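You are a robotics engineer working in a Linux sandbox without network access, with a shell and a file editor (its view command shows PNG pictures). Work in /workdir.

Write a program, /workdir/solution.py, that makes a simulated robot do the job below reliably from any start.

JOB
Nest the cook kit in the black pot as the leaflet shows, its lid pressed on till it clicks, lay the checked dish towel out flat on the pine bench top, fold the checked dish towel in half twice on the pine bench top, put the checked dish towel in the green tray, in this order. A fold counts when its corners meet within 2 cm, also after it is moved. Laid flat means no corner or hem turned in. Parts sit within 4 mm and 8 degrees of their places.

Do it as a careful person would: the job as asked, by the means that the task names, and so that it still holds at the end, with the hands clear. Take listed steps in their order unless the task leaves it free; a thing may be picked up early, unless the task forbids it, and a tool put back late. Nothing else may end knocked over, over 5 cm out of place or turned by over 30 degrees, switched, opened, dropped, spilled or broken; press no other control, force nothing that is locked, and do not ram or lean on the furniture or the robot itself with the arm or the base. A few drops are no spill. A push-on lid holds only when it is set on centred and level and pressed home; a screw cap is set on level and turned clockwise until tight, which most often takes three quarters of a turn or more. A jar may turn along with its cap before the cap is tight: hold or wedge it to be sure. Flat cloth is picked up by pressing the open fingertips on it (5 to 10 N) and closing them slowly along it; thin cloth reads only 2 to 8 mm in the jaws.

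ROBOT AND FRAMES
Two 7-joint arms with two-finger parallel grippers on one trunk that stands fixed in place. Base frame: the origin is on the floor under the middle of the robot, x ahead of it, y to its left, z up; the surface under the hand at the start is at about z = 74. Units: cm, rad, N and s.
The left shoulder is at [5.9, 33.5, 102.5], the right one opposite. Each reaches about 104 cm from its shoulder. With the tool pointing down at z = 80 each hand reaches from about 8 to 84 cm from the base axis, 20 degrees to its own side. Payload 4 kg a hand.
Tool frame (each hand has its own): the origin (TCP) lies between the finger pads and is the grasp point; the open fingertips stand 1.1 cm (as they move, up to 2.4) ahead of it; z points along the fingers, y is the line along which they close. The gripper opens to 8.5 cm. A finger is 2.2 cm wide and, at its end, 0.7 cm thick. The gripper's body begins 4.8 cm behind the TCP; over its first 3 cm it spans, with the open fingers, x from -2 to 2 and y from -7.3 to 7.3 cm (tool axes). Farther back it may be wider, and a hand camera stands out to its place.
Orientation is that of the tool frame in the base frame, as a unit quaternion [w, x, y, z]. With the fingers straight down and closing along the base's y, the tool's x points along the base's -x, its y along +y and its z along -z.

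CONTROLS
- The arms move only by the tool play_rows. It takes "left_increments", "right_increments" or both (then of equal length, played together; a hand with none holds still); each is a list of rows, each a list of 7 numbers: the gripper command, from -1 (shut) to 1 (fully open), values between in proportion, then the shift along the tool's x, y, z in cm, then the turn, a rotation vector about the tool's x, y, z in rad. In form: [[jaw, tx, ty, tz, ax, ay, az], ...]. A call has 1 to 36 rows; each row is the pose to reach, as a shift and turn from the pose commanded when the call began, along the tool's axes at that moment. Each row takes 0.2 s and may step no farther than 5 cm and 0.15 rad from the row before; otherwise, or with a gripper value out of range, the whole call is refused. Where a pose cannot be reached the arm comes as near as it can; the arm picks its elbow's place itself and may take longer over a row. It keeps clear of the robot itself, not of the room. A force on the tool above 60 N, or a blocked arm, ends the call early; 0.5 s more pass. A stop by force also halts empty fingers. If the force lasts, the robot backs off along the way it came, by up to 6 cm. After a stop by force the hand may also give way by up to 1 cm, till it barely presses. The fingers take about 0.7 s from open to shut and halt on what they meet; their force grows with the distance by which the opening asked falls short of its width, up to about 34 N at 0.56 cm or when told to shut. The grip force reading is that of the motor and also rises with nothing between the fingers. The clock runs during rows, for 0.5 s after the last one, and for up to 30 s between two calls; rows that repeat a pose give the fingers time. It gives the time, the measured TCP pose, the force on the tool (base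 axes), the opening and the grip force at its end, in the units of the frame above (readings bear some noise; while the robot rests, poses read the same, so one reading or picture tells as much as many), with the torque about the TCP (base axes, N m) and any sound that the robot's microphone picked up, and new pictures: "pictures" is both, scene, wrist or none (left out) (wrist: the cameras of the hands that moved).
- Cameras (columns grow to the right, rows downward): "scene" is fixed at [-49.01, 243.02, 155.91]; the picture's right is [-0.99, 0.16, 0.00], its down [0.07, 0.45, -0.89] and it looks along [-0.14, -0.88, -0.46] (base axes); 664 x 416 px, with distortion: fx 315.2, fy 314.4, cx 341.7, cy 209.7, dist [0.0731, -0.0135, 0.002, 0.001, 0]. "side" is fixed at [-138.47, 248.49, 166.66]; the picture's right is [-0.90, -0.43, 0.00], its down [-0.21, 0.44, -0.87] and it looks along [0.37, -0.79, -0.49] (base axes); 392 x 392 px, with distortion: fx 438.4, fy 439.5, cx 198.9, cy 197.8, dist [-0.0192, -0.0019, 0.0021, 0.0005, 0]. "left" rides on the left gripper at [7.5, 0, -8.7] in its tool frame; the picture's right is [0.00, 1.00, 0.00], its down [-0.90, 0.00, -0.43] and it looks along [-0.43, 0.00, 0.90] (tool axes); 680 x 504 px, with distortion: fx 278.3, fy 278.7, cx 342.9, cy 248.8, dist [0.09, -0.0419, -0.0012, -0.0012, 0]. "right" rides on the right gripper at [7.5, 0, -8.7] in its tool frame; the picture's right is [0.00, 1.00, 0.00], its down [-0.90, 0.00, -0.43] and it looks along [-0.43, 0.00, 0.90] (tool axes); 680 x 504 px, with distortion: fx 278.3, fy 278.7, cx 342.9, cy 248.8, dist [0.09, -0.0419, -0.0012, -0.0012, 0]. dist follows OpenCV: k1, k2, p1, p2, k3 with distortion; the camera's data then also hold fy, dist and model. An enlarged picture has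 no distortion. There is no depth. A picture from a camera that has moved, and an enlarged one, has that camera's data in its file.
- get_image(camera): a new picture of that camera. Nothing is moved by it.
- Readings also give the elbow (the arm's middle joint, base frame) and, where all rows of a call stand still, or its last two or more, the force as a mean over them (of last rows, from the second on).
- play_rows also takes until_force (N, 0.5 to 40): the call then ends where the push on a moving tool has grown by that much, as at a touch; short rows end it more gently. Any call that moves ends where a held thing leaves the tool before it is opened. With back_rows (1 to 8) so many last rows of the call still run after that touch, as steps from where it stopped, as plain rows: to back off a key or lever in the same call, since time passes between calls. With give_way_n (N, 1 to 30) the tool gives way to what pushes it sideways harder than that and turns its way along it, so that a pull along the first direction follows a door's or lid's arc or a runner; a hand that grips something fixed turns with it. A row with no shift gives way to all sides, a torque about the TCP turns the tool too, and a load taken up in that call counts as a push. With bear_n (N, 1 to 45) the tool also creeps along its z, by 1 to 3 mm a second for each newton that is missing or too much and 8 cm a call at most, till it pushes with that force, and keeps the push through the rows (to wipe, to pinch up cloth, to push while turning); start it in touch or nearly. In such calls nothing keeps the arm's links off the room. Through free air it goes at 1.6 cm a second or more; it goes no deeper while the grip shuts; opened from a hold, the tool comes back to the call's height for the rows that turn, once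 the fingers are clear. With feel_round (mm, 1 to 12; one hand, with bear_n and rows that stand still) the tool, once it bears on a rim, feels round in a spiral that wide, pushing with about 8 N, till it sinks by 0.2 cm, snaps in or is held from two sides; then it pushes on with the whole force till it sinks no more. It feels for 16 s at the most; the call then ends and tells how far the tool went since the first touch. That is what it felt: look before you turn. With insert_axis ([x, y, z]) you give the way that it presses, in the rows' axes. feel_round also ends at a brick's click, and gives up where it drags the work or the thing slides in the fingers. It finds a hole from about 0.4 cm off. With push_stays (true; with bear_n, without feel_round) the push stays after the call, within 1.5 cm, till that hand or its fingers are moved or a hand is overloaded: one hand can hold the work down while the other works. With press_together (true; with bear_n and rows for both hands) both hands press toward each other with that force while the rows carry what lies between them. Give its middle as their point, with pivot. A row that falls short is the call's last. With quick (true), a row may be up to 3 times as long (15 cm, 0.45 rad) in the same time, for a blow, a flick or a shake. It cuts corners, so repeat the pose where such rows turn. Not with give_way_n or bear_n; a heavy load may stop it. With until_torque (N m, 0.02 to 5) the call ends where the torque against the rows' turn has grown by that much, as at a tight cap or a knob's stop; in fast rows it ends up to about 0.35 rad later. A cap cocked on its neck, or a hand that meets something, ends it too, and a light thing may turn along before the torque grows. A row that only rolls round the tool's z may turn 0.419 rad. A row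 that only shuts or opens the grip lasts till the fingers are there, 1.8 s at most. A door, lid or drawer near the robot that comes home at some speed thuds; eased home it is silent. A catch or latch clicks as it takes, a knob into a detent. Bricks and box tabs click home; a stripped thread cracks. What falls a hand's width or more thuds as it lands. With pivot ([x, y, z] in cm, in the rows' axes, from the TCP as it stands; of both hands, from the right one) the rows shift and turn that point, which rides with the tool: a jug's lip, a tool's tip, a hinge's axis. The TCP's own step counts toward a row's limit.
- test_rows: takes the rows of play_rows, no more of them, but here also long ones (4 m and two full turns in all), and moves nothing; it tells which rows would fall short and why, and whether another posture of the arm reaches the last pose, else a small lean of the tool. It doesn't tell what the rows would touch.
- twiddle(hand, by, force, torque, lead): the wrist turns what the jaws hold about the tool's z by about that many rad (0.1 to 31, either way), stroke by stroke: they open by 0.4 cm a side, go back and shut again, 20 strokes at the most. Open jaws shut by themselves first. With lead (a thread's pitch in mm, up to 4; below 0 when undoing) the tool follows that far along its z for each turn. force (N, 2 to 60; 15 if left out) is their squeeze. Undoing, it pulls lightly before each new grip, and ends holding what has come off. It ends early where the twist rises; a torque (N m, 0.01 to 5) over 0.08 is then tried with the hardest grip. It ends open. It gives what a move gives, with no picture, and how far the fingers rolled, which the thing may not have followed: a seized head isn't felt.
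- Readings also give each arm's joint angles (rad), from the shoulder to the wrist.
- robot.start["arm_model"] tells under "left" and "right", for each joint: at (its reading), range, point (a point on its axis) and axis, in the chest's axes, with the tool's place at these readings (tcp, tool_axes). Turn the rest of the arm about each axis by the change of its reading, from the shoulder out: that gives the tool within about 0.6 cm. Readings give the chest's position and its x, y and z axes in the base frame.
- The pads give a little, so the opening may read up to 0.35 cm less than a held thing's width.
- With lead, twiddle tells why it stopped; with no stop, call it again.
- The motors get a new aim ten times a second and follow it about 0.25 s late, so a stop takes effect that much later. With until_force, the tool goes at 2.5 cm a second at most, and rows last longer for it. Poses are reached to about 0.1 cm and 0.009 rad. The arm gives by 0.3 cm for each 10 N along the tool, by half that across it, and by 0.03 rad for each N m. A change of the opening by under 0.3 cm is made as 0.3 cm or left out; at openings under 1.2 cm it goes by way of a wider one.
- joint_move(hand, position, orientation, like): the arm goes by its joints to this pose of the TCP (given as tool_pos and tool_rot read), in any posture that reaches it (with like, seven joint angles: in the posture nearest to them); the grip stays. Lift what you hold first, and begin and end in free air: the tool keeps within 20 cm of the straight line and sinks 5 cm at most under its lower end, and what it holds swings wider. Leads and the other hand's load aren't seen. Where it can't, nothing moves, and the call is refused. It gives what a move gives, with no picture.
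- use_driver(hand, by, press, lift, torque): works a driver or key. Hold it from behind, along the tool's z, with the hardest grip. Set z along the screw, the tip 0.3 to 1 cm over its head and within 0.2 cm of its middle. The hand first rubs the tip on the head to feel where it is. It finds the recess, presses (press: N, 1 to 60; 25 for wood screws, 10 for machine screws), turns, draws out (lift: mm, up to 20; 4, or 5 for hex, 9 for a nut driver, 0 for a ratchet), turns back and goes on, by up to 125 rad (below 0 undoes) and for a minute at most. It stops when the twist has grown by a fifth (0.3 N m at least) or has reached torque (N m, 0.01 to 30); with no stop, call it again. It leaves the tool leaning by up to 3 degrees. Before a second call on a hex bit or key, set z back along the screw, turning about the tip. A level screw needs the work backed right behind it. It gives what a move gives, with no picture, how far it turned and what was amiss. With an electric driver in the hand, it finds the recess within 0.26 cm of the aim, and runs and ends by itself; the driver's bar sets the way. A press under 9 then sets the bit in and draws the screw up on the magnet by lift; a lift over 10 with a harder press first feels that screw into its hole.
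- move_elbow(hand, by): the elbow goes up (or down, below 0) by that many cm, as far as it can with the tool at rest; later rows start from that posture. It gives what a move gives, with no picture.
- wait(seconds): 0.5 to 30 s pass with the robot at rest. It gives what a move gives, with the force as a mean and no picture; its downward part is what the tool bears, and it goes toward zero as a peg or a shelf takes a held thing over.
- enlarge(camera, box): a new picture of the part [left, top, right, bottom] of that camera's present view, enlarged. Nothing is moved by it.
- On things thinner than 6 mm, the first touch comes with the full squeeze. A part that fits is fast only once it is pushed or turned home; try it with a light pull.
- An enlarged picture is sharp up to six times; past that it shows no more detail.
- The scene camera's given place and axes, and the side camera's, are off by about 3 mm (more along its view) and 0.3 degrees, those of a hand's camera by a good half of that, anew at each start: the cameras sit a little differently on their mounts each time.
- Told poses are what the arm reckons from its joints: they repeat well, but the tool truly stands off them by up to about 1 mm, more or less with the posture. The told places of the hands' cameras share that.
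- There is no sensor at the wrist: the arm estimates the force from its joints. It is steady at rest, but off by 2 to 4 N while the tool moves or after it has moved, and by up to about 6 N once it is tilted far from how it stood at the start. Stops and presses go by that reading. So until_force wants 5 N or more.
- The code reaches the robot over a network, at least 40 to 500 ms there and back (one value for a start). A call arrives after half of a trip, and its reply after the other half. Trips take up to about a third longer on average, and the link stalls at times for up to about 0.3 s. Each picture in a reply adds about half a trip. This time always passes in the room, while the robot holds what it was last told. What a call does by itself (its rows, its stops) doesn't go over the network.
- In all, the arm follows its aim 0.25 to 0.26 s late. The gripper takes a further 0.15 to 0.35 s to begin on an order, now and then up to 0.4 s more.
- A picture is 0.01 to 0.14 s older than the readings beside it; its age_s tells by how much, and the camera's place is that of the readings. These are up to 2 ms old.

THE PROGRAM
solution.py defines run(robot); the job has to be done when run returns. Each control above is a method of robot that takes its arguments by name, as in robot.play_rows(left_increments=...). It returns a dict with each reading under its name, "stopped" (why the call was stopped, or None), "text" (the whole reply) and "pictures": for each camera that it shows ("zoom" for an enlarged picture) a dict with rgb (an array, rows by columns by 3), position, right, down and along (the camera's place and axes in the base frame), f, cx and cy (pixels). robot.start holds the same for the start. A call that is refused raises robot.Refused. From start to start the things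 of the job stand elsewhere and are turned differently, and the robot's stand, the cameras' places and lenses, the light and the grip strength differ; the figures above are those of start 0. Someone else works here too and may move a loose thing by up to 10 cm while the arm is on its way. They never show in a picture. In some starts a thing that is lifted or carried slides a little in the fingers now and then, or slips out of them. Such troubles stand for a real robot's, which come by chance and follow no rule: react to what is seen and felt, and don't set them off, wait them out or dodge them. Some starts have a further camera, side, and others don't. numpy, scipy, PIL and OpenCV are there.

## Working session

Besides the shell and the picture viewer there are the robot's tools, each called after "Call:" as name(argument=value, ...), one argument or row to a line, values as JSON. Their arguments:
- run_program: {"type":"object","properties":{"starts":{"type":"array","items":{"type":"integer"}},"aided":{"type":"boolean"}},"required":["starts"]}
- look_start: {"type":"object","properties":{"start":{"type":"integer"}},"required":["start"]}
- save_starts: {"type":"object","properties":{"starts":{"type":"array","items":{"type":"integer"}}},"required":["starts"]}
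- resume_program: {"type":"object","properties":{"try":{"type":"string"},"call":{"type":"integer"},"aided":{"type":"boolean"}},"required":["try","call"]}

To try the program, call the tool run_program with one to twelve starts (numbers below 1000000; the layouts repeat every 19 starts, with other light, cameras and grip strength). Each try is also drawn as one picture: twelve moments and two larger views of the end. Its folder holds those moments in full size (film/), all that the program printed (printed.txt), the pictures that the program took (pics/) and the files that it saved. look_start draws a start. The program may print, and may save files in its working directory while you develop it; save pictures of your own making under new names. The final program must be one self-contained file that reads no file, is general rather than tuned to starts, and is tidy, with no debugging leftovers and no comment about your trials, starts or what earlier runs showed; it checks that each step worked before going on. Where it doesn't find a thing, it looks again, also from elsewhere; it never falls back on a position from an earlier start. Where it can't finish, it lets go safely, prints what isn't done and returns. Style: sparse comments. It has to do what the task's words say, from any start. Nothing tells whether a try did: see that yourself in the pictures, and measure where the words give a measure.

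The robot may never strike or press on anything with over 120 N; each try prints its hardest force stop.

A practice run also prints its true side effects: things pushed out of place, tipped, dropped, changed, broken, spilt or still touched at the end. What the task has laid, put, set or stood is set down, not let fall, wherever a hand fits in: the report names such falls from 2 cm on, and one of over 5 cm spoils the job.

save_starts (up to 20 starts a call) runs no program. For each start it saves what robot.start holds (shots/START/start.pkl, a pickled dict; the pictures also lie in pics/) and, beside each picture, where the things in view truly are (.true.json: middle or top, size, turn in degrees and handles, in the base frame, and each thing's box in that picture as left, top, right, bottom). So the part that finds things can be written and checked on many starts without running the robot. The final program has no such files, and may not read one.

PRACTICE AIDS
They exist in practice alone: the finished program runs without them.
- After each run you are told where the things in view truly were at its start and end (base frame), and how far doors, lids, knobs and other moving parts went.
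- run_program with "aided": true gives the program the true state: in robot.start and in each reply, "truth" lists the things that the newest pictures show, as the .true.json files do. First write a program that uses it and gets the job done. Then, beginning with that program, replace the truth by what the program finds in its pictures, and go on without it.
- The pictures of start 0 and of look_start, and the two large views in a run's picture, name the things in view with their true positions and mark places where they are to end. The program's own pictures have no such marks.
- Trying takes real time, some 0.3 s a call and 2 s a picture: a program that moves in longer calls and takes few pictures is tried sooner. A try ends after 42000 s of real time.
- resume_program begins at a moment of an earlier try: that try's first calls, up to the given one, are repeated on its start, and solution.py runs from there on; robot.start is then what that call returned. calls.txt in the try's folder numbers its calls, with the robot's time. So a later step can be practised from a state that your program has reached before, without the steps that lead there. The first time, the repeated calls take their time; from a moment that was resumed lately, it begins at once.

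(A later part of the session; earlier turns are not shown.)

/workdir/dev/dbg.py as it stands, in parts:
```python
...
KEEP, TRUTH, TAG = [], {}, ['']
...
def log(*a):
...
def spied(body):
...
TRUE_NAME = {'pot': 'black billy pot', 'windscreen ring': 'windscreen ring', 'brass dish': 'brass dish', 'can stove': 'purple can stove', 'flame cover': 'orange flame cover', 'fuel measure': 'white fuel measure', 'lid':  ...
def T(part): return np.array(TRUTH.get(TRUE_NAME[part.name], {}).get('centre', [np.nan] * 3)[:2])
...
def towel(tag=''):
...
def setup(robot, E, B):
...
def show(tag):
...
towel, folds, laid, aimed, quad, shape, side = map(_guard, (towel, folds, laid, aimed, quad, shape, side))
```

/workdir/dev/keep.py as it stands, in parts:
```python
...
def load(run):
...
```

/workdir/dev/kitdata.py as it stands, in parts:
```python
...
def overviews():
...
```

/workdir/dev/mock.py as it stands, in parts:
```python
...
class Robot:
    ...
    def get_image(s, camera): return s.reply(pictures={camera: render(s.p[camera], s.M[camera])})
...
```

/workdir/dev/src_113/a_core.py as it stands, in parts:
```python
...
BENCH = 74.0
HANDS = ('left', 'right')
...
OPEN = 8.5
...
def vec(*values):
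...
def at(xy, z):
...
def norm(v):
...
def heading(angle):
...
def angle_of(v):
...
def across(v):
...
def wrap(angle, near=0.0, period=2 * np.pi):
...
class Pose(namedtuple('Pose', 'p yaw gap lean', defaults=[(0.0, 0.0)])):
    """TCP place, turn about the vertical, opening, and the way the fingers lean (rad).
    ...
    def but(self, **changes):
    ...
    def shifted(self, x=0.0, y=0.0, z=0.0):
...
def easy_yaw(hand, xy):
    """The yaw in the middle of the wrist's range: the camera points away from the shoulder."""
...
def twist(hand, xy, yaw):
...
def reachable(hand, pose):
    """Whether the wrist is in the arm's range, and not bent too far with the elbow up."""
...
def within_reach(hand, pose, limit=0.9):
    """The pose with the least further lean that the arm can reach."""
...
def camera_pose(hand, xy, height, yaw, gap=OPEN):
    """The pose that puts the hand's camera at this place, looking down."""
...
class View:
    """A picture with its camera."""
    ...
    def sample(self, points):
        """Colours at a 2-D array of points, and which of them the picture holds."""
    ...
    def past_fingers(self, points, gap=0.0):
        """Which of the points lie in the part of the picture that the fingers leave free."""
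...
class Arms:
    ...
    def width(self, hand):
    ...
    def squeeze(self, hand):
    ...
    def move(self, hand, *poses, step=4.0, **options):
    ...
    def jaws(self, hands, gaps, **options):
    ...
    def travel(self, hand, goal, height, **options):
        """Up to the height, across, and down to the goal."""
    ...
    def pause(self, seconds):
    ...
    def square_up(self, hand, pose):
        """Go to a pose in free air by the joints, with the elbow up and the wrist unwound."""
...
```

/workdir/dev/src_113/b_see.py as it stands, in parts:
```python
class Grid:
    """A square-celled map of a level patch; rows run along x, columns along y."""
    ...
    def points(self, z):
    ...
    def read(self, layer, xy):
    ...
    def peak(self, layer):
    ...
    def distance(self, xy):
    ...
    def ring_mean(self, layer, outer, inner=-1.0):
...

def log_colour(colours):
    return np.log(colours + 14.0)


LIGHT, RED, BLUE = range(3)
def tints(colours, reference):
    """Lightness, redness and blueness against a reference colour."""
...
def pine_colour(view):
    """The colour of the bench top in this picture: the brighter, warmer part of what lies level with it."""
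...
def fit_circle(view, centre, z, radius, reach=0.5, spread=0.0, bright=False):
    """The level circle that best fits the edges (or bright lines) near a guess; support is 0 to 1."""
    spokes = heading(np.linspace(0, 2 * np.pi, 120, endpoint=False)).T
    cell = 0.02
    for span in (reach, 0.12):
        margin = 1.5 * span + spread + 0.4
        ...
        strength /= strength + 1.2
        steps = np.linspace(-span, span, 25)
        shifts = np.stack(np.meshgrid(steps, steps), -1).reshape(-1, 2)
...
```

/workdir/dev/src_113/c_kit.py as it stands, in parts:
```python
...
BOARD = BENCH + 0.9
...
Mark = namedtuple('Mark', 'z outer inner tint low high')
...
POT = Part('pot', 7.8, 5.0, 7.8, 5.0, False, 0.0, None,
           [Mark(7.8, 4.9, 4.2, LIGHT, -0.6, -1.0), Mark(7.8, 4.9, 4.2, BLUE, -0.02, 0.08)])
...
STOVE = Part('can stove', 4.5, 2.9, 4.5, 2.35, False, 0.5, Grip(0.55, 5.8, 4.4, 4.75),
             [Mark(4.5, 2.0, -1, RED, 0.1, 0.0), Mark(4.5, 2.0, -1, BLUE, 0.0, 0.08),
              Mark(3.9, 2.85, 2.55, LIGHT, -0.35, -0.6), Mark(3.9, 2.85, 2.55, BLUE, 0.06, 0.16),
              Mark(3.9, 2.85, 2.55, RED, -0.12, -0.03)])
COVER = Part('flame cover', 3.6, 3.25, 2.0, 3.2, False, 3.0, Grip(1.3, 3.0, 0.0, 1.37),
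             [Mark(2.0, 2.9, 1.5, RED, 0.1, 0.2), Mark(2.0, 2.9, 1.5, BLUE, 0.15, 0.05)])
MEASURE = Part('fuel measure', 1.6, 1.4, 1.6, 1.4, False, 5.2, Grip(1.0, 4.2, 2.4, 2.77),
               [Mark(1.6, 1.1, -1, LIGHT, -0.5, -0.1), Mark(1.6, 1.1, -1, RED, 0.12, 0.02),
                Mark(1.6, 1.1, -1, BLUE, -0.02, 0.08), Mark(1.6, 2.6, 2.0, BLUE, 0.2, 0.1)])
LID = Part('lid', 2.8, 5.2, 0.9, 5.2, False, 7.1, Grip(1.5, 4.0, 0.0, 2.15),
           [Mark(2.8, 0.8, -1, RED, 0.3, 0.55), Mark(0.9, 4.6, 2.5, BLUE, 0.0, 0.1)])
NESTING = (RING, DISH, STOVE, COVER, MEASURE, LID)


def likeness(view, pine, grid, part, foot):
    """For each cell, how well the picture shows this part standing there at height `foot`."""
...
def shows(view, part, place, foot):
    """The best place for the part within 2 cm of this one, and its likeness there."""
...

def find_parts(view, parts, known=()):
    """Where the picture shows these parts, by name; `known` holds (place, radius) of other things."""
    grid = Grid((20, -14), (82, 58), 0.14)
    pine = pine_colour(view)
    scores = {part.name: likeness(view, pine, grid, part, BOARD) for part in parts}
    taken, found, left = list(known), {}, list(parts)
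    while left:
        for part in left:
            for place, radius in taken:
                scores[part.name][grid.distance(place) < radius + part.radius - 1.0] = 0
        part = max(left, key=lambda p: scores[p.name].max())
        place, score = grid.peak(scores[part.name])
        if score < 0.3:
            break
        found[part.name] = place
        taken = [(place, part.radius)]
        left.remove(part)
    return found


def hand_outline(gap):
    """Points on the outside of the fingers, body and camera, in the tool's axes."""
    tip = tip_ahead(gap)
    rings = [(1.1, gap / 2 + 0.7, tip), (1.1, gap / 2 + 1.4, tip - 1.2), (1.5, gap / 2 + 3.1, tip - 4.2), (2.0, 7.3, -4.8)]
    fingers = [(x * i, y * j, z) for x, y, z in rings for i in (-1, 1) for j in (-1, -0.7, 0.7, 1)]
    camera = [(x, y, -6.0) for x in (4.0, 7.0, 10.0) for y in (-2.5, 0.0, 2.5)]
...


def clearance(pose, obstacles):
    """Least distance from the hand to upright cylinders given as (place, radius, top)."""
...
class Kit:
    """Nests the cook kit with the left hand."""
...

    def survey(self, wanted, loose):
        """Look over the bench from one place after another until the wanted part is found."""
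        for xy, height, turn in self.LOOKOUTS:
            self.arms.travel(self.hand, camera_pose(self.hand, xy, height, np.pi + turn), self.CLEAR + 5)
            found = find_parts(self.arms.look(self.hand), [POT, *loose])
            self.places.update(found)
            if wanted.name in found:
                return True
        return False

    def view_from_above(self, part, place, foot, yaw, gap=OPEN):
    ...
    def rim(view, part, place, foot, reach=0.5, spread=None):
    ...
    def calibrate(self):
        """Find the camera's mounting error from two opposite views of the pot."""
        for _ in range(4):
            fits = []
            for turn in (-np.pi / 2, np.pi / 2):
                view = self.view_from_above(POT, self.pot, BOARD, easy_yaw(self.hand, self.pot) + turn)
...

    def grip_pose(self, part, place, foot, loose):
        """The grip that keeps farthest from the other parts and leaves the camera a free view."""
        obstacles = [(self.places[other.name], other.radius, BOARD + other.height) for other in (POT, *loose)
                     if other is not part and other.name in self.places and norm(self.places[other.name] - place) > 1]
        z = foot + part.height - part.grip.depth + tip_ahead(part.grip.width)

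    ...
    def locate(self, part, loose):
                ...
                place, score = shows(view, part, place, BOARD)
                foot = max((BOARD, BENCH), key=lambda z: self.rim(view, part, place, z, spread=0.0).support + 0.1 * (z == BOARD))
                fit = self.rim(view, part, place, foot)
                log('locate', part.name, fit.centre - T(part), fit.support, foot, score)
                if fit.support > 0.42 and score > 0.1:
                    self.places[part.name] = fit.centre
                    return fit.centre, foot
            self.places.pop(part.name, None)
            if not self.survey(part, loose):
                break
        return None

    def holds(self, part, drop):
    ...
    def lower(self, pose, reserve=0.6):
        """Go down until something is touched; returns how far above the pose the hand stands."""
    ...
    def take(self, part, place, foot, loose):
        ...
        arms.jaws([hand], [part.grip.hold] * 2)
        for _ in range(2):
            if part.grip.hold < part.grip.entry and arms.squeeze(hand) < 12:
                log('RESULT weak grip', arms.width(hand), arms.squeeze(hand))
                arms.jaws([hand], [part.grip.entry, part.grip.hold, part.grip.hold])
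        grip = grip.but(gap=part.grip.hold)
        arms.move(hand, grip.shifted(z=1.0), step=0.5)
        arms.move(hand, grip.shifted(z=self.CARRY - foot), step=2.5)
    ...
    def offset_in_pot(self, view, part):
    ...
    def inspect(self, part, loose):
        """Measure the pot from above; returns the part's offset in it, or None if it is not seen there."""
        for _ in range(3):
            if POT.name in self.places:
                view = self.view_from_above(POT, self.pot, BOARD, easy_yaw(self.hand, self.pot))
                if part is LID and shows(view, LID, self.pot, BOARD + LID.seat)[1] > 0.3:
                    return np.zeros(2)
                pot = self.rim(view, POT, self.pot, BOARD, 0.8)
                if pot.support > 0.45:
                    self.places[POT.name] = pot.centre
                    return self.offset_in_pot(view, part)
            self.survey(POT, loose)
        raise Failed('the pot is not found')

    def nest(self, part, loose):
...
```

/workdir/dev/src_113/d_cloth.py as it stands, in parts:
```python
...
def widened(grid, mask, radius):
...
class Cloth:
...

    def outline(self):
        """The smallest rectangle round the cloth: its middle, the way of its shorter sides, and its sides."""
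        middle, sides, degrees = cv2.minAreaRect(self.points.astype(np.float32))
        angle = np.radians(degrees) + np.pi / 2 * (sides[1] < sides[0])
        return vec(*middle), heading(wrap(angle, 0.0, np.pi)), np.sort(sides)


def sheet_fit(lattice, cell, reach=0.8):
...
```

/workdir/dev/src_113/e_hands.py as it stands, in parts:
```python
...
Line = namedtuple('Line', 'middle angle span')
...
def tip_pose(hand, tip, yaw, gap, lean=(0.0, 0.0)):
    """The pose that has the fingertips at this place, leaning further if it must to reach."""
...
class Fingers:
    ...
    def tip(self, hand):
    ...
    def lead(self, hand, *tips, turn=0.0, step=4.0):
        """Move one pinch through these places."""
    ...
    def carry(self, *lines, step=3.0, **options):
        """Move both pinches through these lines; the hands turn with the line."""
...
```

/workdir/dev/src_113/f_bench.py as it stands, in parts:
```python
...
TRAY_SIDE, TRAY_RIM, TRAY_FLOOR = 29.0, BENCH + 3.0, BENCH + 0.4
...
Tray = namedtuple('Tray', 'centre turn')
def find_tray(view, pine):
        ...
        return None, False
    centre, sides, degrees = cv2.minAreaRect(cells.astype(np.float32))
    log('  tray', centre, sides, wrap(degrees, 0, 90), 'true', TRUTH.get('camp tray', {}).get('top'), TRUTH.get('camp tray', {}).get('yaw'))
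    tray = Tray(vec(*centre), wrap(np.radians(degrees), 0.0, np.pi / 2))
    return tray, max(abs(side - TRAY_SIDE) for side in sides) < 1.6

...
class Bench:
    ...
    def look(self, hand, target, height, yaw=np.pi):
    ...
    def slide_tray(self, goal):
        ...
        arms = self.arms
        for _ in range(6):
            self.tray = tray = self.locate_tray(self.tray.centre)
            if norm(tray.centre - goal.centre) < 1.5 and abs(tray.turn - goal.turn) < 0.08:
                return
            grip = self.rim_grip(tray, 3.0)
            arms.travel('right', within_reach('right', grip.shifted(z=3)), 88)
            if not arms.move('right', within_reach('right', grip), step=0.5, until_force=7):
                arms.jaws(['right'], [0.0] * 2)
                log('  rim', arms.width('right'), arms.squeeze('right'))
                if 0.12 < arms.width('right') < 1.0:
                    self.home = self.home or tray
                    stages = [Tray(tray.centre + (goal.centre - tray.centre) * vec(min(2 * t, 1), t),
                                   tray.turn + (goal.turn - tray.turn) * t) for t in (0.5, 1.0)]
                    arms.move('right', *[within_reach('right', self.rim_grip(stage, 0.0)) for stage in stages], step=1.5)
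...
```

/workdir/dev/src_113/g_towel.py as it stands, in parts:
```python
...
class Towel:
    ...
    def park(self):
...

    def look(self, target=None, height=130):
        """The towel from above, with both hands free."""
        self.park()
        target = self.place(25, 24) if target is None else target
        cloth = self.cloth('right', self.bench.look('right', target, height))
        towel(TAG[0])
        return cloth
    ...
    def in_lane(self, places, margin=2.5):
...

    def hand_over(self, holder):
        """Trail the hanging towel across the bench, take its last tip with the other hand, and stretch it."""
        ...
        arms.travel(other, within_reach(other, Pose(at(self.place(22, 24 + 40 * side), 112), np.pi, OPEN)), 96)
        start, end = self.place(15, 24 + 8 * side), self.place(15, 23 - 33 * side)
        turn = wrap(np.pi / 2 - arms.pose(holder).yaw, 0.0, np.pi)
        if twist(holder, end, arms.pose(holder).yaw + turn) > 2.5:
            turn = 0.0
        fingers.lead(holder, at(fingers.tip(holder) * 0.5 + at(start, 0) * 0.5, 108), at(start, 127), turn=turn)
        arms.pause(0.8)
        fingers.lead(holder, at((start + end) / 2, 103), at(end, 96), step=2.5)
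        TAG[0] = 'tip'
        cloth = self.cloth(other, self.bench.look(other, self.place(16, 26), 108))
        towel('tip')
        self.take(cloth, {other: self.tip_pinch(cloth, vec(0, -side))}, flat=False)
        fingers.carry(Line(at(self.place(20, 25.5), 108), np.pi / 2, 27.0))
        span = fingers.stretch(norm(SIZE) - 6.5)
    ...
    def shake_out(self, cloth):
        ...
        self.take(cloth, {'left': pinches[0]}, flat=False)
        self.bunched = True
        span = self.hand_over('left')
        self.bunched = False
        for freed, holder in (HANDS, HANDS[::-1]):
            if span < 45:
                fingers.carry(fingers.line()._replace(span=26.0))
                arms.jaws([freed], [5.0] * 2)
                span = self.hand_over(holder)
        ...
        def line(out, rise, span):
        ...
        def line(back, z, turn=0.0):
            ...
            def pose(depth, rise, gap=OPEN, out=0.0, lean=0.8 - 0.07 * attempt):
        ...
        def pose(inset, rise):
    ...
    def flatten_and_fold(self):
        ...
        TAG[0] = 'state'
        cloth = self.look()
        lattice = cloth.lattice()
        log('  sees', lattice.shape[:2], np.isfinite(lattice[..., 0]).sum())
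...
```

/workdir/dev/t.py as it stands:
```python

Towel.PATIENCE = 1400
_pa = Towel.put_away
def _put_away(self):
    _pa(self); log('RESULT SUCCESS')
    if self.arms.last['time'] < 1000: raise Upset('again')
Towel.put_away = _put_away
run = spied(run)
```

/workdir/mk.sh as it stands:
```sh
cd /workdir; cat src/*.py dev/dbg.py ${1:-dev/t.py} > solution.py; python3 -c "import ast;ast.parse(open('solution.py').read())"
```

View /workdir/v/o.png

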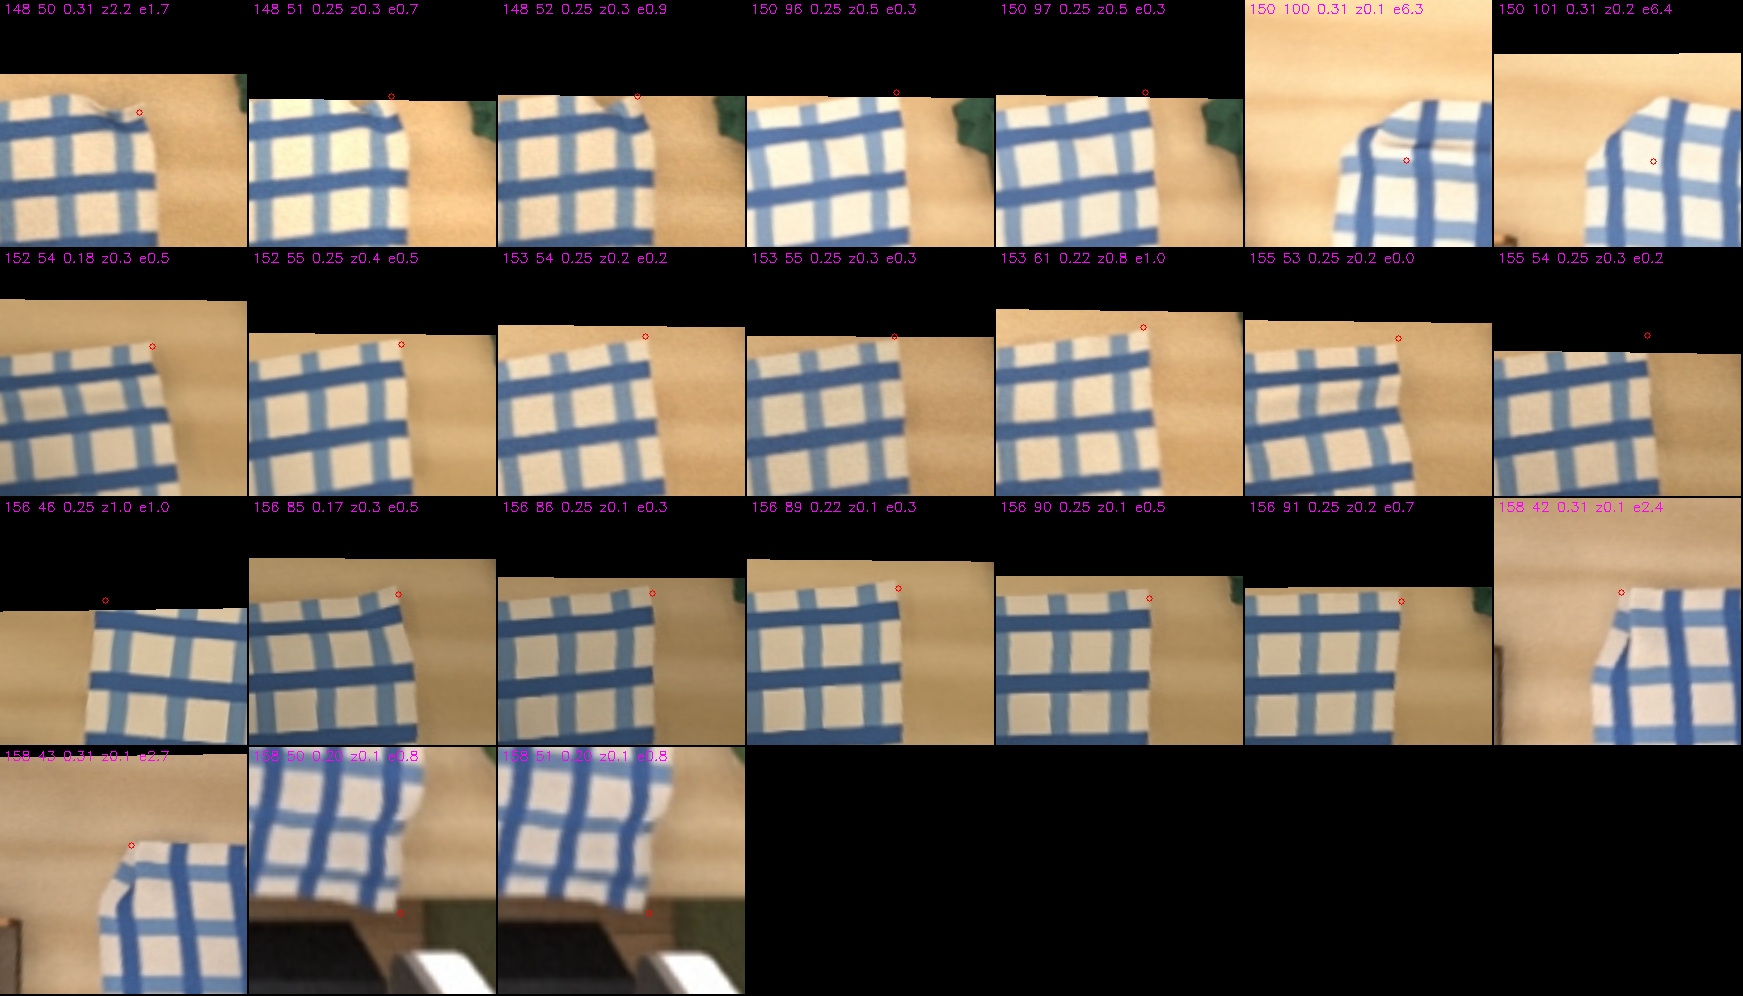

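```bash
cd /workdir && cat dev/sub.py; python3 - <<'E'
import re
def sub(f, a, b):
    s=open('src/'+f).read(); assert s.count(a)==1,(f,a,s.count(a)); open('src/'+f,'w').write(s.replace(a,b))
# finer circle search for a wide reach
sub('b_see.py',"steps = np.linspace(-span, span, 25)","steps = np.linspace(-span, span, max(25, int(span / 0.04)))")
sub('b_see.py','''def log_colour(colours):''','''def rectangle(points):
    """The smallest rectangle round the points: its middle, the way of its shorter sides, and its sides."""
    middle, sides, degrees = cv2.minAreaRect(points.astype(np.float32))
    angle = np.radians(degrees) + np.pi / 2 * (sides[1] < sides[0])
    return vec(*middle), heading(wrap(angle, 0.0, np.pi)), np.sort(sides)


def log_colour(colours):''')
sub('d_cloth.py','''
    def outline(self):
        """The smallest rectangle round the cloth: its middle, the way of its shorter sides, and its sides."""
        middle, sides, degrees = cv2.minAreaRect(self.points.astype(np.float32))
        angle = np.radians(degrees) + np.pi / 2 * (sides[1] < sides[0])
        return vec(*middle), heading(wrap(angle, 0.0, np.pi)), np.sort(sides)
''','''
    def outline(self):
        return rectangle(self.points)
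''')
sub('f_bench.py','''    centre, sides, degrees = cv2.minAreaRect(cells.astype(np.float32))
    log('  tray', centre, sides, wrap(degrees, 0, 90), 'true',''','''    centre, way, sides = rectangle(cells)
    log('  tray', centre, sides, 'true',''')
sub('f_bench.py','''    tray = Tray(vec(*centre), wrap(np.radians(degrees), 0.0, np.pi / 2))
    return tray, max(abs(side - TRAY_SIDE) for side in sides) < 1.6''','''    return Tray(centre, wrap(angle_of(way), 0.0, np.pi / 2)), abs(sides - TRAY_SIDE).max() < 1.6''')
# kit
sub('c_kit.py','''NESTING = (RING, DISH, STOVE, COVER, MEASURE, LID)
''','''NESTING = (RING, DISH, STOVE, COVER, MEASURE, LID)
UPTURNED_STOVE = STOVE._replace(rim_z=3.9, rim_radius=2.8, marks=[*STOVE.marks[:2], Mark(4.0, 2.0, -1, LIGHT, -0.8, -0.5)])
KIT_AREA = (20, -20), (82, 58)
''')
sub('c_kit.py','''def find_parts(view, parts, known=()):
    """Where the picture shows these parts, by name; `known` holds (place, radius) of other things."""
    grid = Grid((20, -14), (82, 58), 0.14)
    pine = pine_colour(view)
    scores = {part.name: likeness(view, pine, grid, part, BOARD) for part in parts}
    taken, found, left = list(known), {}, list(parts)
    while left:
        for part in left:
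            for place, radius in taken:
                scores[part.name][grid.distance(place) < radius + part.radius - 1.0] = 0
        part = max(left, key=lambda p: scores[p.name].max())
        place, score = grid.peak(scores[part.name])
        if score < 0.3:
            break
        found[part.name] = place
        taken = [(place, part.radius)]
        left.remove(part)
    return found
''','''def find_parts(view, parts):
    """Where the picture shows these parts, by name."""
    grid, pine = Grid(*KIT_AREA, 0.14), pine_colour(view)
    scores = {part.name: likeness(view, pine, grid, part, BOARD) for part in parts}
    found, left = {}, list(parts)
    while left:
        part = max(left, key=lambda p: scores[p.name].max())
        place, score = grid.peak(scores[part.name])
        if score < 0.3:
            break
        found[part.name] = place
        left.remove(part)
        for other in left:
            scores[other.name][grid.distance(place) < part.radius + other.radius - 1.0] = 0
    return found


def find_fallen_stove(view):
    """The stove's place and its axis if it lies (zero if it is upturned); None if it is seen neither way."""
    grid, pine = Grid(*KIT_AREA, 0.14), pine_colour(view)
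    colours, seen = view.sample(grid.points(BOARD + STOVE.radius))
    tint = tints(colours, pine)
    purple = seen & (tint[..., RED] > 0) & (tint[..., BLUE] > 0.3)
    place, share = grid.peak(grid.ring_mean(purple, 2.6))
    if share > 0.6:
        return rectangle(grid.xy[ndimage.binary_opening(purple, iterations=3) & (grid.distance(place) < 4.2)])[:2]
    place, score = grid.peak(likeness(view, pine, grid, UPTURNED_STOVE, BOARD))
    return (place, np.zeros(2)) if score > 0.6 else None
''')
sub('c_kit.py','''    rings = [(1.1, gap / 2 + 0.7, tip), (1.1, gap / 2 + 1.4, tip - 1.2), (1.5, gap / 2 + 3.1, tip - 4.2), (2.0, 7.3, -4.8)]
''','''    rings = [(1.1, gap / 2 + 0.7, tip), (1.1, gap / 2 + 1.4, tip - 1.2), (1.5, gap / 2 + 3.1, tip - 4.2), (2.0, 7.3, -4.8),
             (4.0, 4.0, -13.0), (4.0, 4.0, -20.0)]
''')
sub('c_kit.py','Points on the outside of the fingers, body and camera','Points on the outside of the fingers, body, wrist and camera')
sub('c_kit.py','''    def survey(self, wanted, loose):
        """Look over the bench from one place after another until the wanted part is found."""
        for xy, height, turn in self.LOOKOUTS:
            self.arms.travel(self.hand, camera_pose(self.hand, xy, height, np.pi + turn), self.CLEAR + 5)
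            found = find_parts(self.arms.look(self.hand), [POT, *loose])
            self.places.update(found)
            if wanted.name in found:
''','''    def overviews(self):
        for xy, height, turn in self.LOOKOUTS:
            self.arms.travel(self.hand, camera_pose(self.hand, xy, height, np.pi + turn), self.CLEAR + 5)
            yield self.arms.look(self.hand)

    def survey(self, wanted, loose):
        """Look over the bench from one place after another until the wanted part is found."""
        for view in self.overviews():
            found = find_parts(view, [POT, *loose])
            self.places.update({name: place for name, place in found.items()
                                if norm(place - self.places.get(name, np.inf)) > 2.0})
            if wanted.name in found:
''')
sub('c_kit.py','''    def grip_pose(self, part, place, foot, loose):
        """The grip that keeps farthest from the other parts and leaves the camera a free view."""
        obstacles = [(self.places[other.name], other.radius, BOARD + other.height) for other in (POT, *loose)
                     if other is not part and other.name in self.places and norm(self.places[other.name] - place) > 1]
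''','''    def obstacles(self, part, place, loose):
        return [(self.places[other.name], other.radius, BOARD + other.height) for other in (POT, *loose)
                if other is not part and other.name in self.places and norm(self.places[other.name] - place) > 1]

    def grip_pose(self, part, place, foot, loose):
        """The grip that keeps farthest from the other parts and leaves the camera a free view."""
        obstacles = self.obstacles(part, place, loose)
''')
sub('c_kit.py','''        for _ in range(4):
            if part.name in self.places:
                place = self.places[part.name]''','''        for _ in range(9):
            if part.name in self.places:
                place = self.places[part.name]''')
sub('c_kit.py','''support + 0.1 * (z == BOARD))''','''support + 0.15 * (z == BOARD))''')
sub('c_kit.py','''                if fit.support > 0.42 and score > 0.1:
                    self.places[part.name] = fit.centre
                    return fit.centre, foot
            self.places.pop(part.name, None)
            if not self.survey(part, loose):
                break
        return None
''','''                if fit.support > 0.42 and score > (0.4 if part is STOVE else 0.1):
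                    self.places[part.name] = fit.centre
                    return fit.centre, foot
                if part is STOVE and score < 0.4 and shows(view, UPTURNED_STOVE, place, BOARD)[1] > 0.6:
                    self.tip_stove(loose)
            self.places.pop(part.name, None)
            if not self.survey(part, loose) and not (part is STOVE and self.tip_stove(loose)):
                break
        return None

    def spot_fallen_stove(self):
        for view in self.overviews():
            found = find_fallen_stove(view)
            for _ in range(2):
                found = found and find_fallen_stove(
                    self.view_from_above(UPTURNED_STOVE, found[0], BOARD, easy_yaw(self.hand, found[0])))
            if found:
                return found
        return None

    def tip_stove(self, loose):
        """Give the fallen stove a quarter turn, on a place that is cleared already; False if it is not found."""
        arms, hand, found = self.arms, self.hand, self.spot_fallen_stove()
        if not found:
            return False
        place, axis = found
        obstacles = self.obstacles(STOVE, place, loose)

        def merit(pose):
            return min(clearance(pose, obstacles), 0.5) - 0.05 * twist(hand, pose.p, pose.yaw) - 9 * (not reachable(hand, pose))

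        grips = [within_reach(hand, Pose(at(place, BOARD + 3.6), angle_of(axis) + turn, 7.4))
                 for turn in np.linspace(0, 2 * np.pi, 4 if axis.any() else 24, endpoint=False)]
        grip = max(grips, key=lambda pose: merit(pose) + 0.7 * abs(heading(pose.yaw) @ axis))
        rest = max((Pose(at(self.places[part.name], BOARD + 3.0), yaw, 7.4, -1.2 * heading(yaw))
                    for part in (RING, DISH) for yaw in np.arange(0, 2 * np.pi, 0.2)), key=merit)
        log('RESULT tip', place, axis, T(STOVE), 'grip', grip.yaw, merit(grip), 'rest', rest.p, rest.yaw, merit(rest))
        arms.travel(hand, grip.shifted(z=5), self.CLEAR)
        if self.lower(grip, 0.0) < 1.0:
            arms.jaws([hand], [4.1 if abs(across(heading(grip.yaw)) @ axis) > 0.5 else 5.4] * 2)
            log('  width', arms.width(hand), arms.squeeze(hand))
            rest = rest.but(gap=arms.gap[hand])
            arms.travel(hand, rest.shifted(z=3.5), self.CLEAR - 3, step=2.5)
            self.lower(rest, 1.0)
            log('  tipped', arms.pose(hand).p - rest.p, arms.pose(hand).lean, rest.lean)
            arms.jaws([hand], [7.4] * 4)
        arms.travel(hand, arms.pose(hand).but(p=at(arms.pose(hand).p, self.CLEAR), lean=(0.0, 0.0)), self.CLEAR)
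        arms.square_up(hand, camera_pose(hand, *self.LOOKOUTS[0][:2], np.pi))
        return True
''')
sub('c_kit.py','''        for _ in range(2):
            if part.grip.hold < part.grip.entry and arms.squeeze(hand) < 12:
                log('RESULT weak grip', arms.width(hand), arms.squeeze(hand))
                arms.jaws([hand], [part.grip.entry, part.grip.hold, part.grip.hold])
''','')
sub('c_kit.py','''        for _ in range(3):
            if POT.name in self.places:
                view = self.view_from_above(POT, self.pot, BOARD, easy_yaw(self.hand, self.pot))
                if part is LID and shows(view, LID, self.pot, BOARD + LID.seat)[1] > 0.3:
                    return np.zeros(2)
                pot = self.rim(view, POT, self.pot, BOARD, 0.8)
                if pot.support > 0.45:
                    self.places[POT.name] = pot.centre
                    return self.offset_in_pot(view, part)
            self.survey(POT, loose)
        raise''','''        for _ in range(6):
            if POT.name not in self.places and not self.survey(POT, loose):
                break
            view = self.view_from_above(POT, self.pot, BOARD, easy_yaw(self.hand, self.pot))
            if part is LID and shows(view, LID, self.pot, BOARD + LID.seat)[1] > 0.3:
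                return np.zeros(2)
            guess = self.places.pop(POT.name)
            pot = self.rim(view, POT, guess, BOARD, 2.2)
            if pot.support > 0.45:
                self.places[POT.name] = pot.centre
                if norm(pot.centre - guess) < 0.5:
                    return self.offset_in_pot(view, part)
        raise''')
# towel
sub('g_towel.py','''    def look(self, target=None, height=130):
        """The towel from above, with both hands free."""
        self.park()
        target = self.place(25, 24) if target is None else target
        cloth = self.cloth('right', self.bench.look('right', target, height))
''','''    def look(self, target, height):
        """The towel from above, with both hands free."""
        self.park()
        cloth = self.cloth('right', self.bench.look('right', target, height))
        if cloth.area > 100 and (widened(cloth.grid, cloth.mask, 2.8) & ~cloth.seen).any():
            middle = (cloth.points.min(0) + cloth.points.max(0)) / 2
            cloth = self.cloth('right', self.bench.look('right', middle + vec(1.5, 0), height + 1))
''')
sub('g_towel.py',"cloth = self.look()\n","cloth = self.look(self.place(26, 24), 130)\n")
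sub('g_towel.py','''    def hand_over(self, holder):''','''    def hand_over(self, holder, short=False):''')
sub('g_towel.py','''        start, end = self.place(15, 24 + 8 * side), self.place(15, 23 - 33 * side)
        turn = wrap(np.pi / 2 - arms.pose(holder).yaw, 0.0, np.pi)
        if twist(holder, end, arms.pose(holder).yaw + turn) > 2.5:
            turn = 0.0
        fingers.lead(holder, at(fingers.tip(holder) * 0.5 + at(start, 0) * 0.5, 108), at(start, 127), turn=turn)
        arms.pause(0.8)
        fingers.lead(holder, at((start + end) / 2, 103), at(end, 96), step=2.5)
        TAG[0] = 'tip'
        cloth = self.cloth(other, self.bench.look(other, self.place(16, 26), 108))
        towel('tip')
''','''        start, end = self.place(15, 24 + 8 * side), self.place(15, 23 - (29 if short else 33) * side)
        turn = wrap(np.pi / 2 - arms.pose(holder).yaw, 0.0, np.pi)
        if twist(holder, end, arms.pose(holder).yaw + turn) > 2.5:
            turn = 0.0
        fingers.lead(holder, at(fingers.tip(holder) * 0.5 + at(start, 0) * 0.5, 108), at(start, 118 if short else 127), turn=turn)
        arms.pause(0.8)
        fingers.lead(holder, at((start + end) / 2, 92 if short else 103), at(end, 86 if short else 96), step=2.5)
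        TAG[0] = 'tip'
        cloth = self.cloth(other, self.bench.look(other, self.place(16, 26), 108))
        towel('tip')
        if not short and not self.in_lane(cloth.points, 9.0).any():
            return self.hand_over(holder, True)
''')
sub('g_towel.py','''        self.bunched = True
        span = self.hand_over('left')
        self.bunched = False
        for freed, holder in (HANDS, HANDS[::-1]):
            if span < 45:
                fingers.carry(fingers.line()._replace(span=26.0))
''','''        short, self.bunched = self.bunched, False
        span = self.hand_over('left', short)
        for (freed, holder), enough in zip([HANDS, HANDS[::-1]] * 2, (45, 45, 37, 37)):
            if span < enough:
                fingers.carry(fingers.line()._replace(span=min(span, 26.0)))
''')
sub('g_towel.py',"fingers.carry(Line(at(self.place(20, 25.5), 108), np.pi / 2, 27.0))","fingers.carry(Line(at(self.place(20, 25.5), 108), np.pi / 2, min(norm(fingers.tip('left') - fingers.tip('right')), 27.0)))")
E
grep -n "^def \|bunched" src/g_towel.py
```

```text
def sub(f, a, b):
    s = open(f).read(); assert s.count(a) == 1, (f, a, s.count(a)); open(f, 'w').write(s.replace(a, b))
def between(f, a, b, new):
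    s = open(f).read(); assert s.count(a) == 1, (f, a, s.count(a)); i = s.index(a); j = s.index(b, i) if b else len(s); open(f, 'w').write(s[:i] + new + s[j:])
26:        self.fewest_faults, self.bunched = self.MENDABLE, False
192:        pinches = [Pinch(cloth.innermost(), np.pi, 4.0)] if self.bunched else []
200:        short, self.bunched = self.bunched, False
581:            self.bunched = False
635:                self.layers, self.bunched = 1, self.bunched or self.layers == 4
```

```bash
cd /workdir && python3 - <<'E'
import sys; sys.path.insert(0,'dev')
from sub import sub
sub('src/g_towel.py',"fingers.carry(Line(at(self.place(20, 25.5), 108), np.pi / 2, min(norm(fingers.tip('left') - fingers.tip('right')), 27.0)))",
"slack = np.clip(norm(fingers.tip('left') - fingers.tip('right')), 20.0, 27.0)\n        fingers.carry(Line(at(self.place(20, 25.5), 108), np.pi / 2, slack))")
sub('src/c_kit.py','''        grip = grip.but(gap=part.grip.hold)
''','''        weak = 0 < part.grip.hold < part.grip.entry and arms.squeeze(hand) < 10
        grip = grip.but(gap=part.grip.hold - 0.35 * weak)
''')
E
cat > dev/t_u1.py <<'E'
def fence(t, tip, inward, along, level=BENCH):
    a, f = t.arms, t.fingers
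    yaw = wrap(angle_of(along), easy_yaw('right', tip), np.pi)
    start = tip + 1.3 * along - (0.7 + 3.0) * inward
    pose = tip_pose('right', at(start, level), yaw, 0.0)
    a.travel('right', pose.shifted(z=3), level + 7)
    a.move('right', pose.shifted(z=0.1), step=0.5, until_force=7)
    a.jaws(['right'], [0.0] * 5, bear_n=3)
    a.move('right', a.pose('right').shifted(*3.0 * inward), step=0.3, bear_n=3)
    log('finger', f.tip('right')); show('pushed')
    a.look('right')
    a.move('right', a.pose('right').shifted(*-0.8 * inward, 0.1), a.pose('right').shifted(*-1.5 * inward, 5), step=0.8)
    show('left')
def stove(robot):
    a = Arms(robot); a.pause(0.5); k = Kit(a)
    a.look('left'); robot.get_image(camera='scene')
    k.places[POT.name] = T(POT)
    k.places.update(VAC)
    k.nest(STOVE, NESTING[2:]); robot.get_image(camera='scene')
    log('RESULT', TRUTH['purple can stove'], T(POT))
def body(robot):
    global VAC
    now = robot.start['time']
    if now < 200:
        a = robot.get_image(camera='scene')
        VAC = PLACES[TRUTH['purple can stove']['tilt'] > 120]
        return stove(robot)
    a, b, t = setup(robot, EDGE, BRD)
    b.pine['left'] = None; t.layers, t.loose, t.lane_clear = 4, vec(-1, -1), True
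    C = show('before'); tip = C[:, :2].max(0)
    fence(t, tip, vec(0, 1), vec(1, 0))
    fence(t, tip, vec(1, 0), vec(0, 1))
    TAG[0] = 'stack'; b.look('right', tip + vec(2, 2), 96)
run = spied(body)
E
grep -h "bench \|locate \(wind\|brass\)" runs/113_start156/log.txt | head; python3 - <<'E'
import pickle
for r in ('113_start149','104_start124'):
  K=pickle.load(open('/workdir/runs/%s/keep.pkl'%r,'rb'))
  print({t['name']:t['centre'][:2] for t in K[0]['truth'] if 'centre' in t})
E
grep -n "SLIP\|held thing\|inspect" runs/104_start124/log.txt | head -5 | cut -c1-100
```

```text
[12 33s p5] locate windscreen ring [-0.0, -0.11] 0.73 74.90 0.95
[33 64s p11] locate brass dish [0.0, -0.13] 0.67 74.90 0.94
[146 226s p36] bench 27.00 2.13 0.98 0.33 pot says [26.92, 1.83]
{'windscreen ring': [52.5, 28.5], 'brass dish': [31.8, 30.3], 'purple can stove': [43.7, 30.5], 'orange flame cover': [41.3, 12.5], 'white fuel measure': [40.5, 21.2], 'billy lid': [31.3, 15.0], 'checked dish towel': [53.6, -12.5], 'black billy pot': [52.3, 13.8], 'cook kit board': [42.5, 21.0], 'green tray': [43.0, -43.5]}
{'windscreen ring': [62.5, 23.5], 'brass dish': [42.5, 22.7], 'purple can stove': [51.5, 24.5], 'orange flame cover': [51.8, 9.2], 'white fuel measure': [50.5, 16.2], 'billy lid': [41.3, 10.0], 'checked dish towel': [61.7, -18.7], 'cook kit board': [52.5, 16.0], 'black billy pot': [62.3, 8.8]}
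7:[32 62s p10]   inspect pot [-0.11, -0.0] part [0.06, -0.06] 0.82 true [0.1, -0.1] 0.00 dish [0.0, 
14:[52 90s p16]   inspect pot [-0.15, 0.05] part [-0.24, 0.08] 0.77 true [-0.1, 0.0] 0.00 dish [-0.2
18:[62 105s p18]    !! stopped in row 7 (left hand): the held thing left the tool; the commanded pos
19:[68 116s p19]   inspect pot [-0.1, 0.07] part [-0.27, -1.2] 0.36 true [3.6, 8.3] 0.15 dish [-0.28
```

```bash
cd /workdir && sed -i '1i EDGE, BRD = 27.0, 2.13\nPLACES = {True: {RING.name: vec(52.5, 28.5), DISH.name: vec(31.8, 30.3)}, False: {RING.name: vec(62.5, 23.5), DISH.name: vec(42.5, 22.7)}}' dev/t_u1.py && sh mk.sh dev/t_u1.py
```

```text
(no output)
```

Call:
resume_program(
  try="113_start149",
  call=67,
  aided=true,
)

```text
start 149: the program ran to its end; ended at 240 s after 70 calls; force stops 0; side effects: none; picture: runs/114_start149/film.png
truly, at the start (base frame, cm): windscreen ring middle [52.5, 28.5, 77.7], turned -90.0 degrees; brass dish middle [31.8, 30.3, 75.9], turned 138.0 degrees; purple can stove middle [43.7, 30.5, 77.2], turned -90.0 degrees; orange flame cover middle [41.3, 12.5, 76.7], turned -90.0 degrees; white fuel measure middle [40.5, 21.2, 75.7], turned -90.0 degrees; billy lid middle [31.3, 15.0, 76.3], turned -90.0 degrees; checked dish towel middle [53.6, -12.5, 76.1], its own corners [[55.5, -24.9, 74.1], [49.7, -18.3, 74.1], [57.5, -1.9, 74.1], [61.3, -15.0, 75.7]], 19% lying open; pine bench top top [61.5, -15.5, 74.0], turned 90.0 degrees; camp tray top [43.0, -43.5, 74.4], turned -80.0 degrees; black billy pot middle [52.3, 13.8, 78.8], turned -90.0 degrees; cook kit board middle [42.5, 21.0, 75.0], turned -90.0 degrees; green tray middle [43.0, -43.5, 75.5], turned -80.0 degrees
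truly, at the end (base frame, cm): windscreen ring middle [52.5, 13.7, 78.0], turned -91.0 degrees; brass dish middle [52.3, 13.6, 76.2], turned 137.0 degrees; purple can stove middle [52.6, 13.7, 77.7], turned -77.0 degrees; orange flame cover middle [41.3, 12.5, 76.7], turned -90.0 degrees; white fuel measure middle [40.5, 21.2, 75.7], turned -90.0 degrees; billy lid middle [31.3, 15.0, 76.3], turned -90.0 degrees; checked dish towel middle [53.6, -12.5, 76.1], its own corners [[55.5, -24.9, 74.1], [49.7, -18.3, 74.1], [57.5, -1.9, 74.1], [61.3, -15.0, 75.7]], 19% lying open; pine bench top top [61.5, -15.5, 74.0], turned 90.0 degrees; camp tray top [43.0, -43.5, 74.4], turned -80.0 degrees; black billy pot middle [52.3, 13.7, 78.8], turned -90.0 degrees; cook kit board middle [42.5, 21.0, 75.0], turned -90.0 degrees; green tray middle [43.0, -43.5, 75.5], turned -80.0 degrees
```

Call:
resume_program(
  try="104_start124",
  call=68,
  aided=true,
)

```text
start 124: the program ran to its end; ended at 317 s after 103 calls; force stops 0; side effects: none; picture: runs/115_start124/film.png
truly, at the start (base frame, cm): windscreen ring middle [62.5, 23.5, 77.7], turned -90.0 degrees; brass dish middle [42.5, 22.7, 75.9], turned 88.0 degrees; purple can stove middle [51.5, 24.5, 77.2], turned -90.0 degrees; orange flame cover middle [51.8, 9.2, 76.7], turned 11.0 degrees; white fuel measure middle [50.5, 16.2, 75.7], turned -90.0 degrees; billy lid middle [41.3, 10.0, 76.3], turned -90.0 degrees; checked dish towel middle [61.7, -18.7, 76.1], its own corners [[62.0, -32.3, 74.1], [56.5, -22.7, 74.1], [66.5, -8.5, 74.1], [73.3, -15.3, 74.2]], 22% lying open; pine bench top top [71.5, -20.5, 74.0], turned 90.0 degrees; camp tray top [52.7, -47.8, 74.4],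 turned -100.0 degrees; cook kit board middle [52.5, 16.0, 75.0], turned -90.0 degrees; black billy pot middle [62.3, 8.8, 78.8], turned -90.0 degrees
truly, at the end (base frame, cm): windscreen ring middle [62.3, 8.8, 78.0], turned -91.0 degrees; brass dish middle [62.1, 8.8, 76.2], turned 88.0 degrees; purple can stove middle [62.6, 23.1, 77.8], turned -100.0 degrees; orange flame cover middle [51.8, 9.1, 76.7], turned 11.0 degrees; white fuel measure middle [50.5, 16.2, 75.7], turned -90.0 degrees; billy lid middle [41.3, 10.0, 76.3], turned -90.0 degrees; checked dish towel middle [61.7, -18.7, 76.1], its own corners [[62.0, -32.3, 74.1], [56.5, -22.7, 74.1], [66.5, -8.5, 74.1], [73.3, -15.3, 74.2]], 22% lying open; pine bench top top [71.5, -20.5, 74.0], turned 90.0 degrees; camp tray top [52.7, -47.8, 74.4], turned -100.0 degrees; cook kit board middle [52.5, 16.0, 75.0], turned -90.0 degrees; green tray middle [52.7, -47.8, 75.5], turned -100.0 degrees; black billy pot middle [62.2, 8.8, 78.8], turned -91.0 degrees
<run_path>.Failed: the can stove is not nested
```

```bash
cd /workdir; for d in $(ls -d runs/* | tail -2); do stat -c %y $d/log.txt; cut -c1-230 $d/log.txt; done
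```

```text
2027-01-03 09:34:05.872007702 +0000
[10 114s p6] locate can stove [-0.02, 0.08] 0.67 74.90 0.04
[16 121s p9] RESULT tip [52.76, 28.44] [0.0, 0.0] [53.0, 28.5] grip 3.14 0.49 rest [52.5, 28.5, 77.9] 3.40 0.48
[19 128s p9]   width 5.81 18.10
[21 134s p9]   tipped [-0.02, 0.0, 0.47] [1.13, 0.31] [1.16, 0.31]
[42 184s p18] RESULT tip [52.53, 28.61] [0.96, 0.27] [52.7, 28.6] grip 3.42 0.48 rest [52.5, 28.5, 77.9] 3.40 0.48
[45 190s p18]   width 5.81 18.90
[47 196s p18]   tipped [-0.03, 0.06, 0.2] [1.13, 0.31] [1.16, 0.31]
[54 218s p20] locate can stove [-0.14, 0.12] 0.86 74.90 0.95
[57 222s p21]   hover [0.13, -0.07] 0.72 true [0.14, -0.12] yaw 2.84 [0.0, 0.0]
[61 227s p21]   width 4.75 17.80
[63 229s p22]   pot [-0.13, 0.1] 0.62 true [0.0, 0.0]
[64 230s p22]   width 4.75 17.90
[65 235s p22]   lowered -0.03
[69 239s p23]   inspect pot [-0.13, 0.13] part [0.25, -0.03] 0.89 true [0.3, 0.0] 0.05 dish [-0.02, -0.15] [0.0, -0.1]
[70 239s p24] RESULT {'name': 'purple can stove', 'centre': [52.6, 13.7, 77.7], 'size': [5.8, 5.8, 4.5], 'yaw': -77.0, 'tilt': 0, 'foot_top_z': [75.4, 79.9]} [52.3, 13.7]
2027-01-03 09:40:44.431612114 +0000
[8 126s p5] locate can stove [-41.58, -13.41] 0.33 74.90 0.01
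[18 145s p10] locate can stove [-39.05, -5.54] 0.26 74.90 0.00
[36 176s p19] RESULT tip [65.75, 17.16] [0.24, -0.97] [65.8, 17.1] grip 1.82 0.45 rest [62.5, 23.5, 77.9] 3.00 0.50
[39 184s p19]   width 5.77 18.10
[42 193s p19]   tipped [-0.01, -0.04, 0.09] [1.19, -0.16] [1.19, -0.17]
[49 208s p21] locate can stove [-36.73, -18.56] 0.30 74.90 0.01
[55 220s p24] locate can stove [-0.02, -0.06] 0.71 74.90 0.09
[61 228s p27] RESULT tip [61.3, 23.12] [0.0, 0.0] [61.4, 23.2] grip 2.88 0.50 rest [62.5, 23.5, 77.9] 3.00 0.50
[64 235s p27]   width 5.80 18.50
[66 242s p27]   tipped [0.0, 0.0, 0.43] [1.19, -0.17] [1.19, -0.17]
[83 275s p34] locate can stove [-41.23, -37.05] 0.30 74.90 0.09
[87 284s p36] locate can stove [-38.12, -18.33] 0.30 74.90 0.01
[101 312s p43] locate can stove [-35.86, -30.04] 0.25 74.90 0.02
[103 317s p44] Traceback (most recent call last):
  File "solution.py", line 2020, in run
    body(SPY[0])
    ~~~~^^^^^^^^
  File "solution.py", line 2148, in body
    return stove(robot)
  File "solution.py", line 2140, in stove
    k.nest(STOVE, NESTING[2:]); robot.get_image(camera='scene')
    ~~~~~~^^^^^^^^^^^^^^^^^^^^
  File "solution.py", line 850, in nest
    raise Failed(f'the {part.name} is not nested')
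<run_path>.Failed: the can stove is not nested
```

```bash
cd /workdir && python3 - <<'E'
import sys; sys.path.insert(0,'dev')
from sub import sub
f='src/c_kit.py'
sub(f,'''        for _ in range(9):
            if part.name in self.places:''','''        for attempt in range(6):
            if part.name in self.places:''')
sub(f,'''                if part is STOVE and score < 0.4 and shows(view, UPTURNED_STOVE, place, BOARD)[1] > 0.6:
                    self.tip_stove(loose)
            self.places.pop(part.name, None)
            if not self.survey(part, loose) and not (part is STOVE and self.tip_stove(loose)):
                break
''','''            self.places.pop(part.name, None)
            for _ in range(5):
                if part is not STOVE or not self.tip_stove(loose):
                    break
            if not self.survey(part, loose, attempt):
                break
''')
sub(f,'''    def overviews(self):
        for xy, height, turn in self.LOOKOUTS:''','''    def overviews(self, first=0):
        for xy, height, turn in self.LOOKOUTS[first:] + self.LOOKOUTS[:first]:''')
sub(f,'''    def survey(self, wanted, loose):
        """Look over the bench from one place after another until the wanted part is found."""
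        for view in self.overviews():''','''    def survey(self, wanted, loose, first=0):
        """Look over the bench from one place after another until the wanted part is found."""
        for view in self.overviews(first):''')
sub(f,"    return (place, np.zeros(2)) if score > 0.6 else None","    return (place, np.zeros(2)) if score > 0.6 and shows(view, STOVE, place, BOARD)[1] < 0.55 else None")
sub(f,"    scores = {part.name: likeness(view, pine, grid, part, BOARD) for part in parts}","    free = view.past_fingers(grid.points(BOARD + 3), OPEN)\n    scores = {part.name: likeness(view, pine, grid, part, BOARD) * free for part in parts}")
E
cat > /tmp/p.py <<'E'
exec(open('/workdir/dev/tops.py').read().split("if __name__")[0])
import glob,re
exec(open('/workdir/dev/dbg.py').read().split('TRUE_NAME =')[1].split('\n')[0].join(['TRUE_NAME =','']))
for d in sorted(glob.glob('/workdir/runs/11[13]_*')):
    K=load(d.split('/')[-1]); e=K[2]; f=find_parts(View(pic(e)),[POT,*NESTING]); t=tr(e)
    print(d[-3:],[round(norm(f[n]-t[m]['centre'][:2]),1) if n in f else None for n,m in TRUE_NAME.items()], end=' ')
    o=[]
    for l in open(d+'/log.txt'):
        if 'inspect' in l:
            i=int(re.search(r' p(\d+)\]',l).group(1)); c=np.array(tr(K[i])['black billy pot']['centre'][:2]); v=View(pic(K[i]))
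            a=Kit.rim(v,POT,c,BOARD,0.6); b=Kit.rim(v,POT,c+heading(i)*1.4,BOARD,2.2); o.append('%.2f/%.2f'%(norm(a.centre-b.centre),b.support))
    print(*o)
E
python3 /tmp/p.py; sh mk.sh dev/t_u1.py
```

```text
Traceback (most recent call last):
  File "/tmp/p.py", line 5, in <module>
    K=load(d.split('/')[-1]); e=K[2]; f=find_parts(View(pic(e)),[POT,*NESTING]); t=tr(e)
  File "/workdir/dev/keep.py", line 5, in load
    K = pickle.load(open(f'/workdir/runs/{run}/keep.pkl', 'rb'))
                    ~~~~^^^^^^^^^^^^^^^^^^^^^^^^^^^^^^^^^^^^^^^
FileNotFoundError: [Errno 2] No such file or directory: '/workdir/runs/111_start136/keep.pkl'
```

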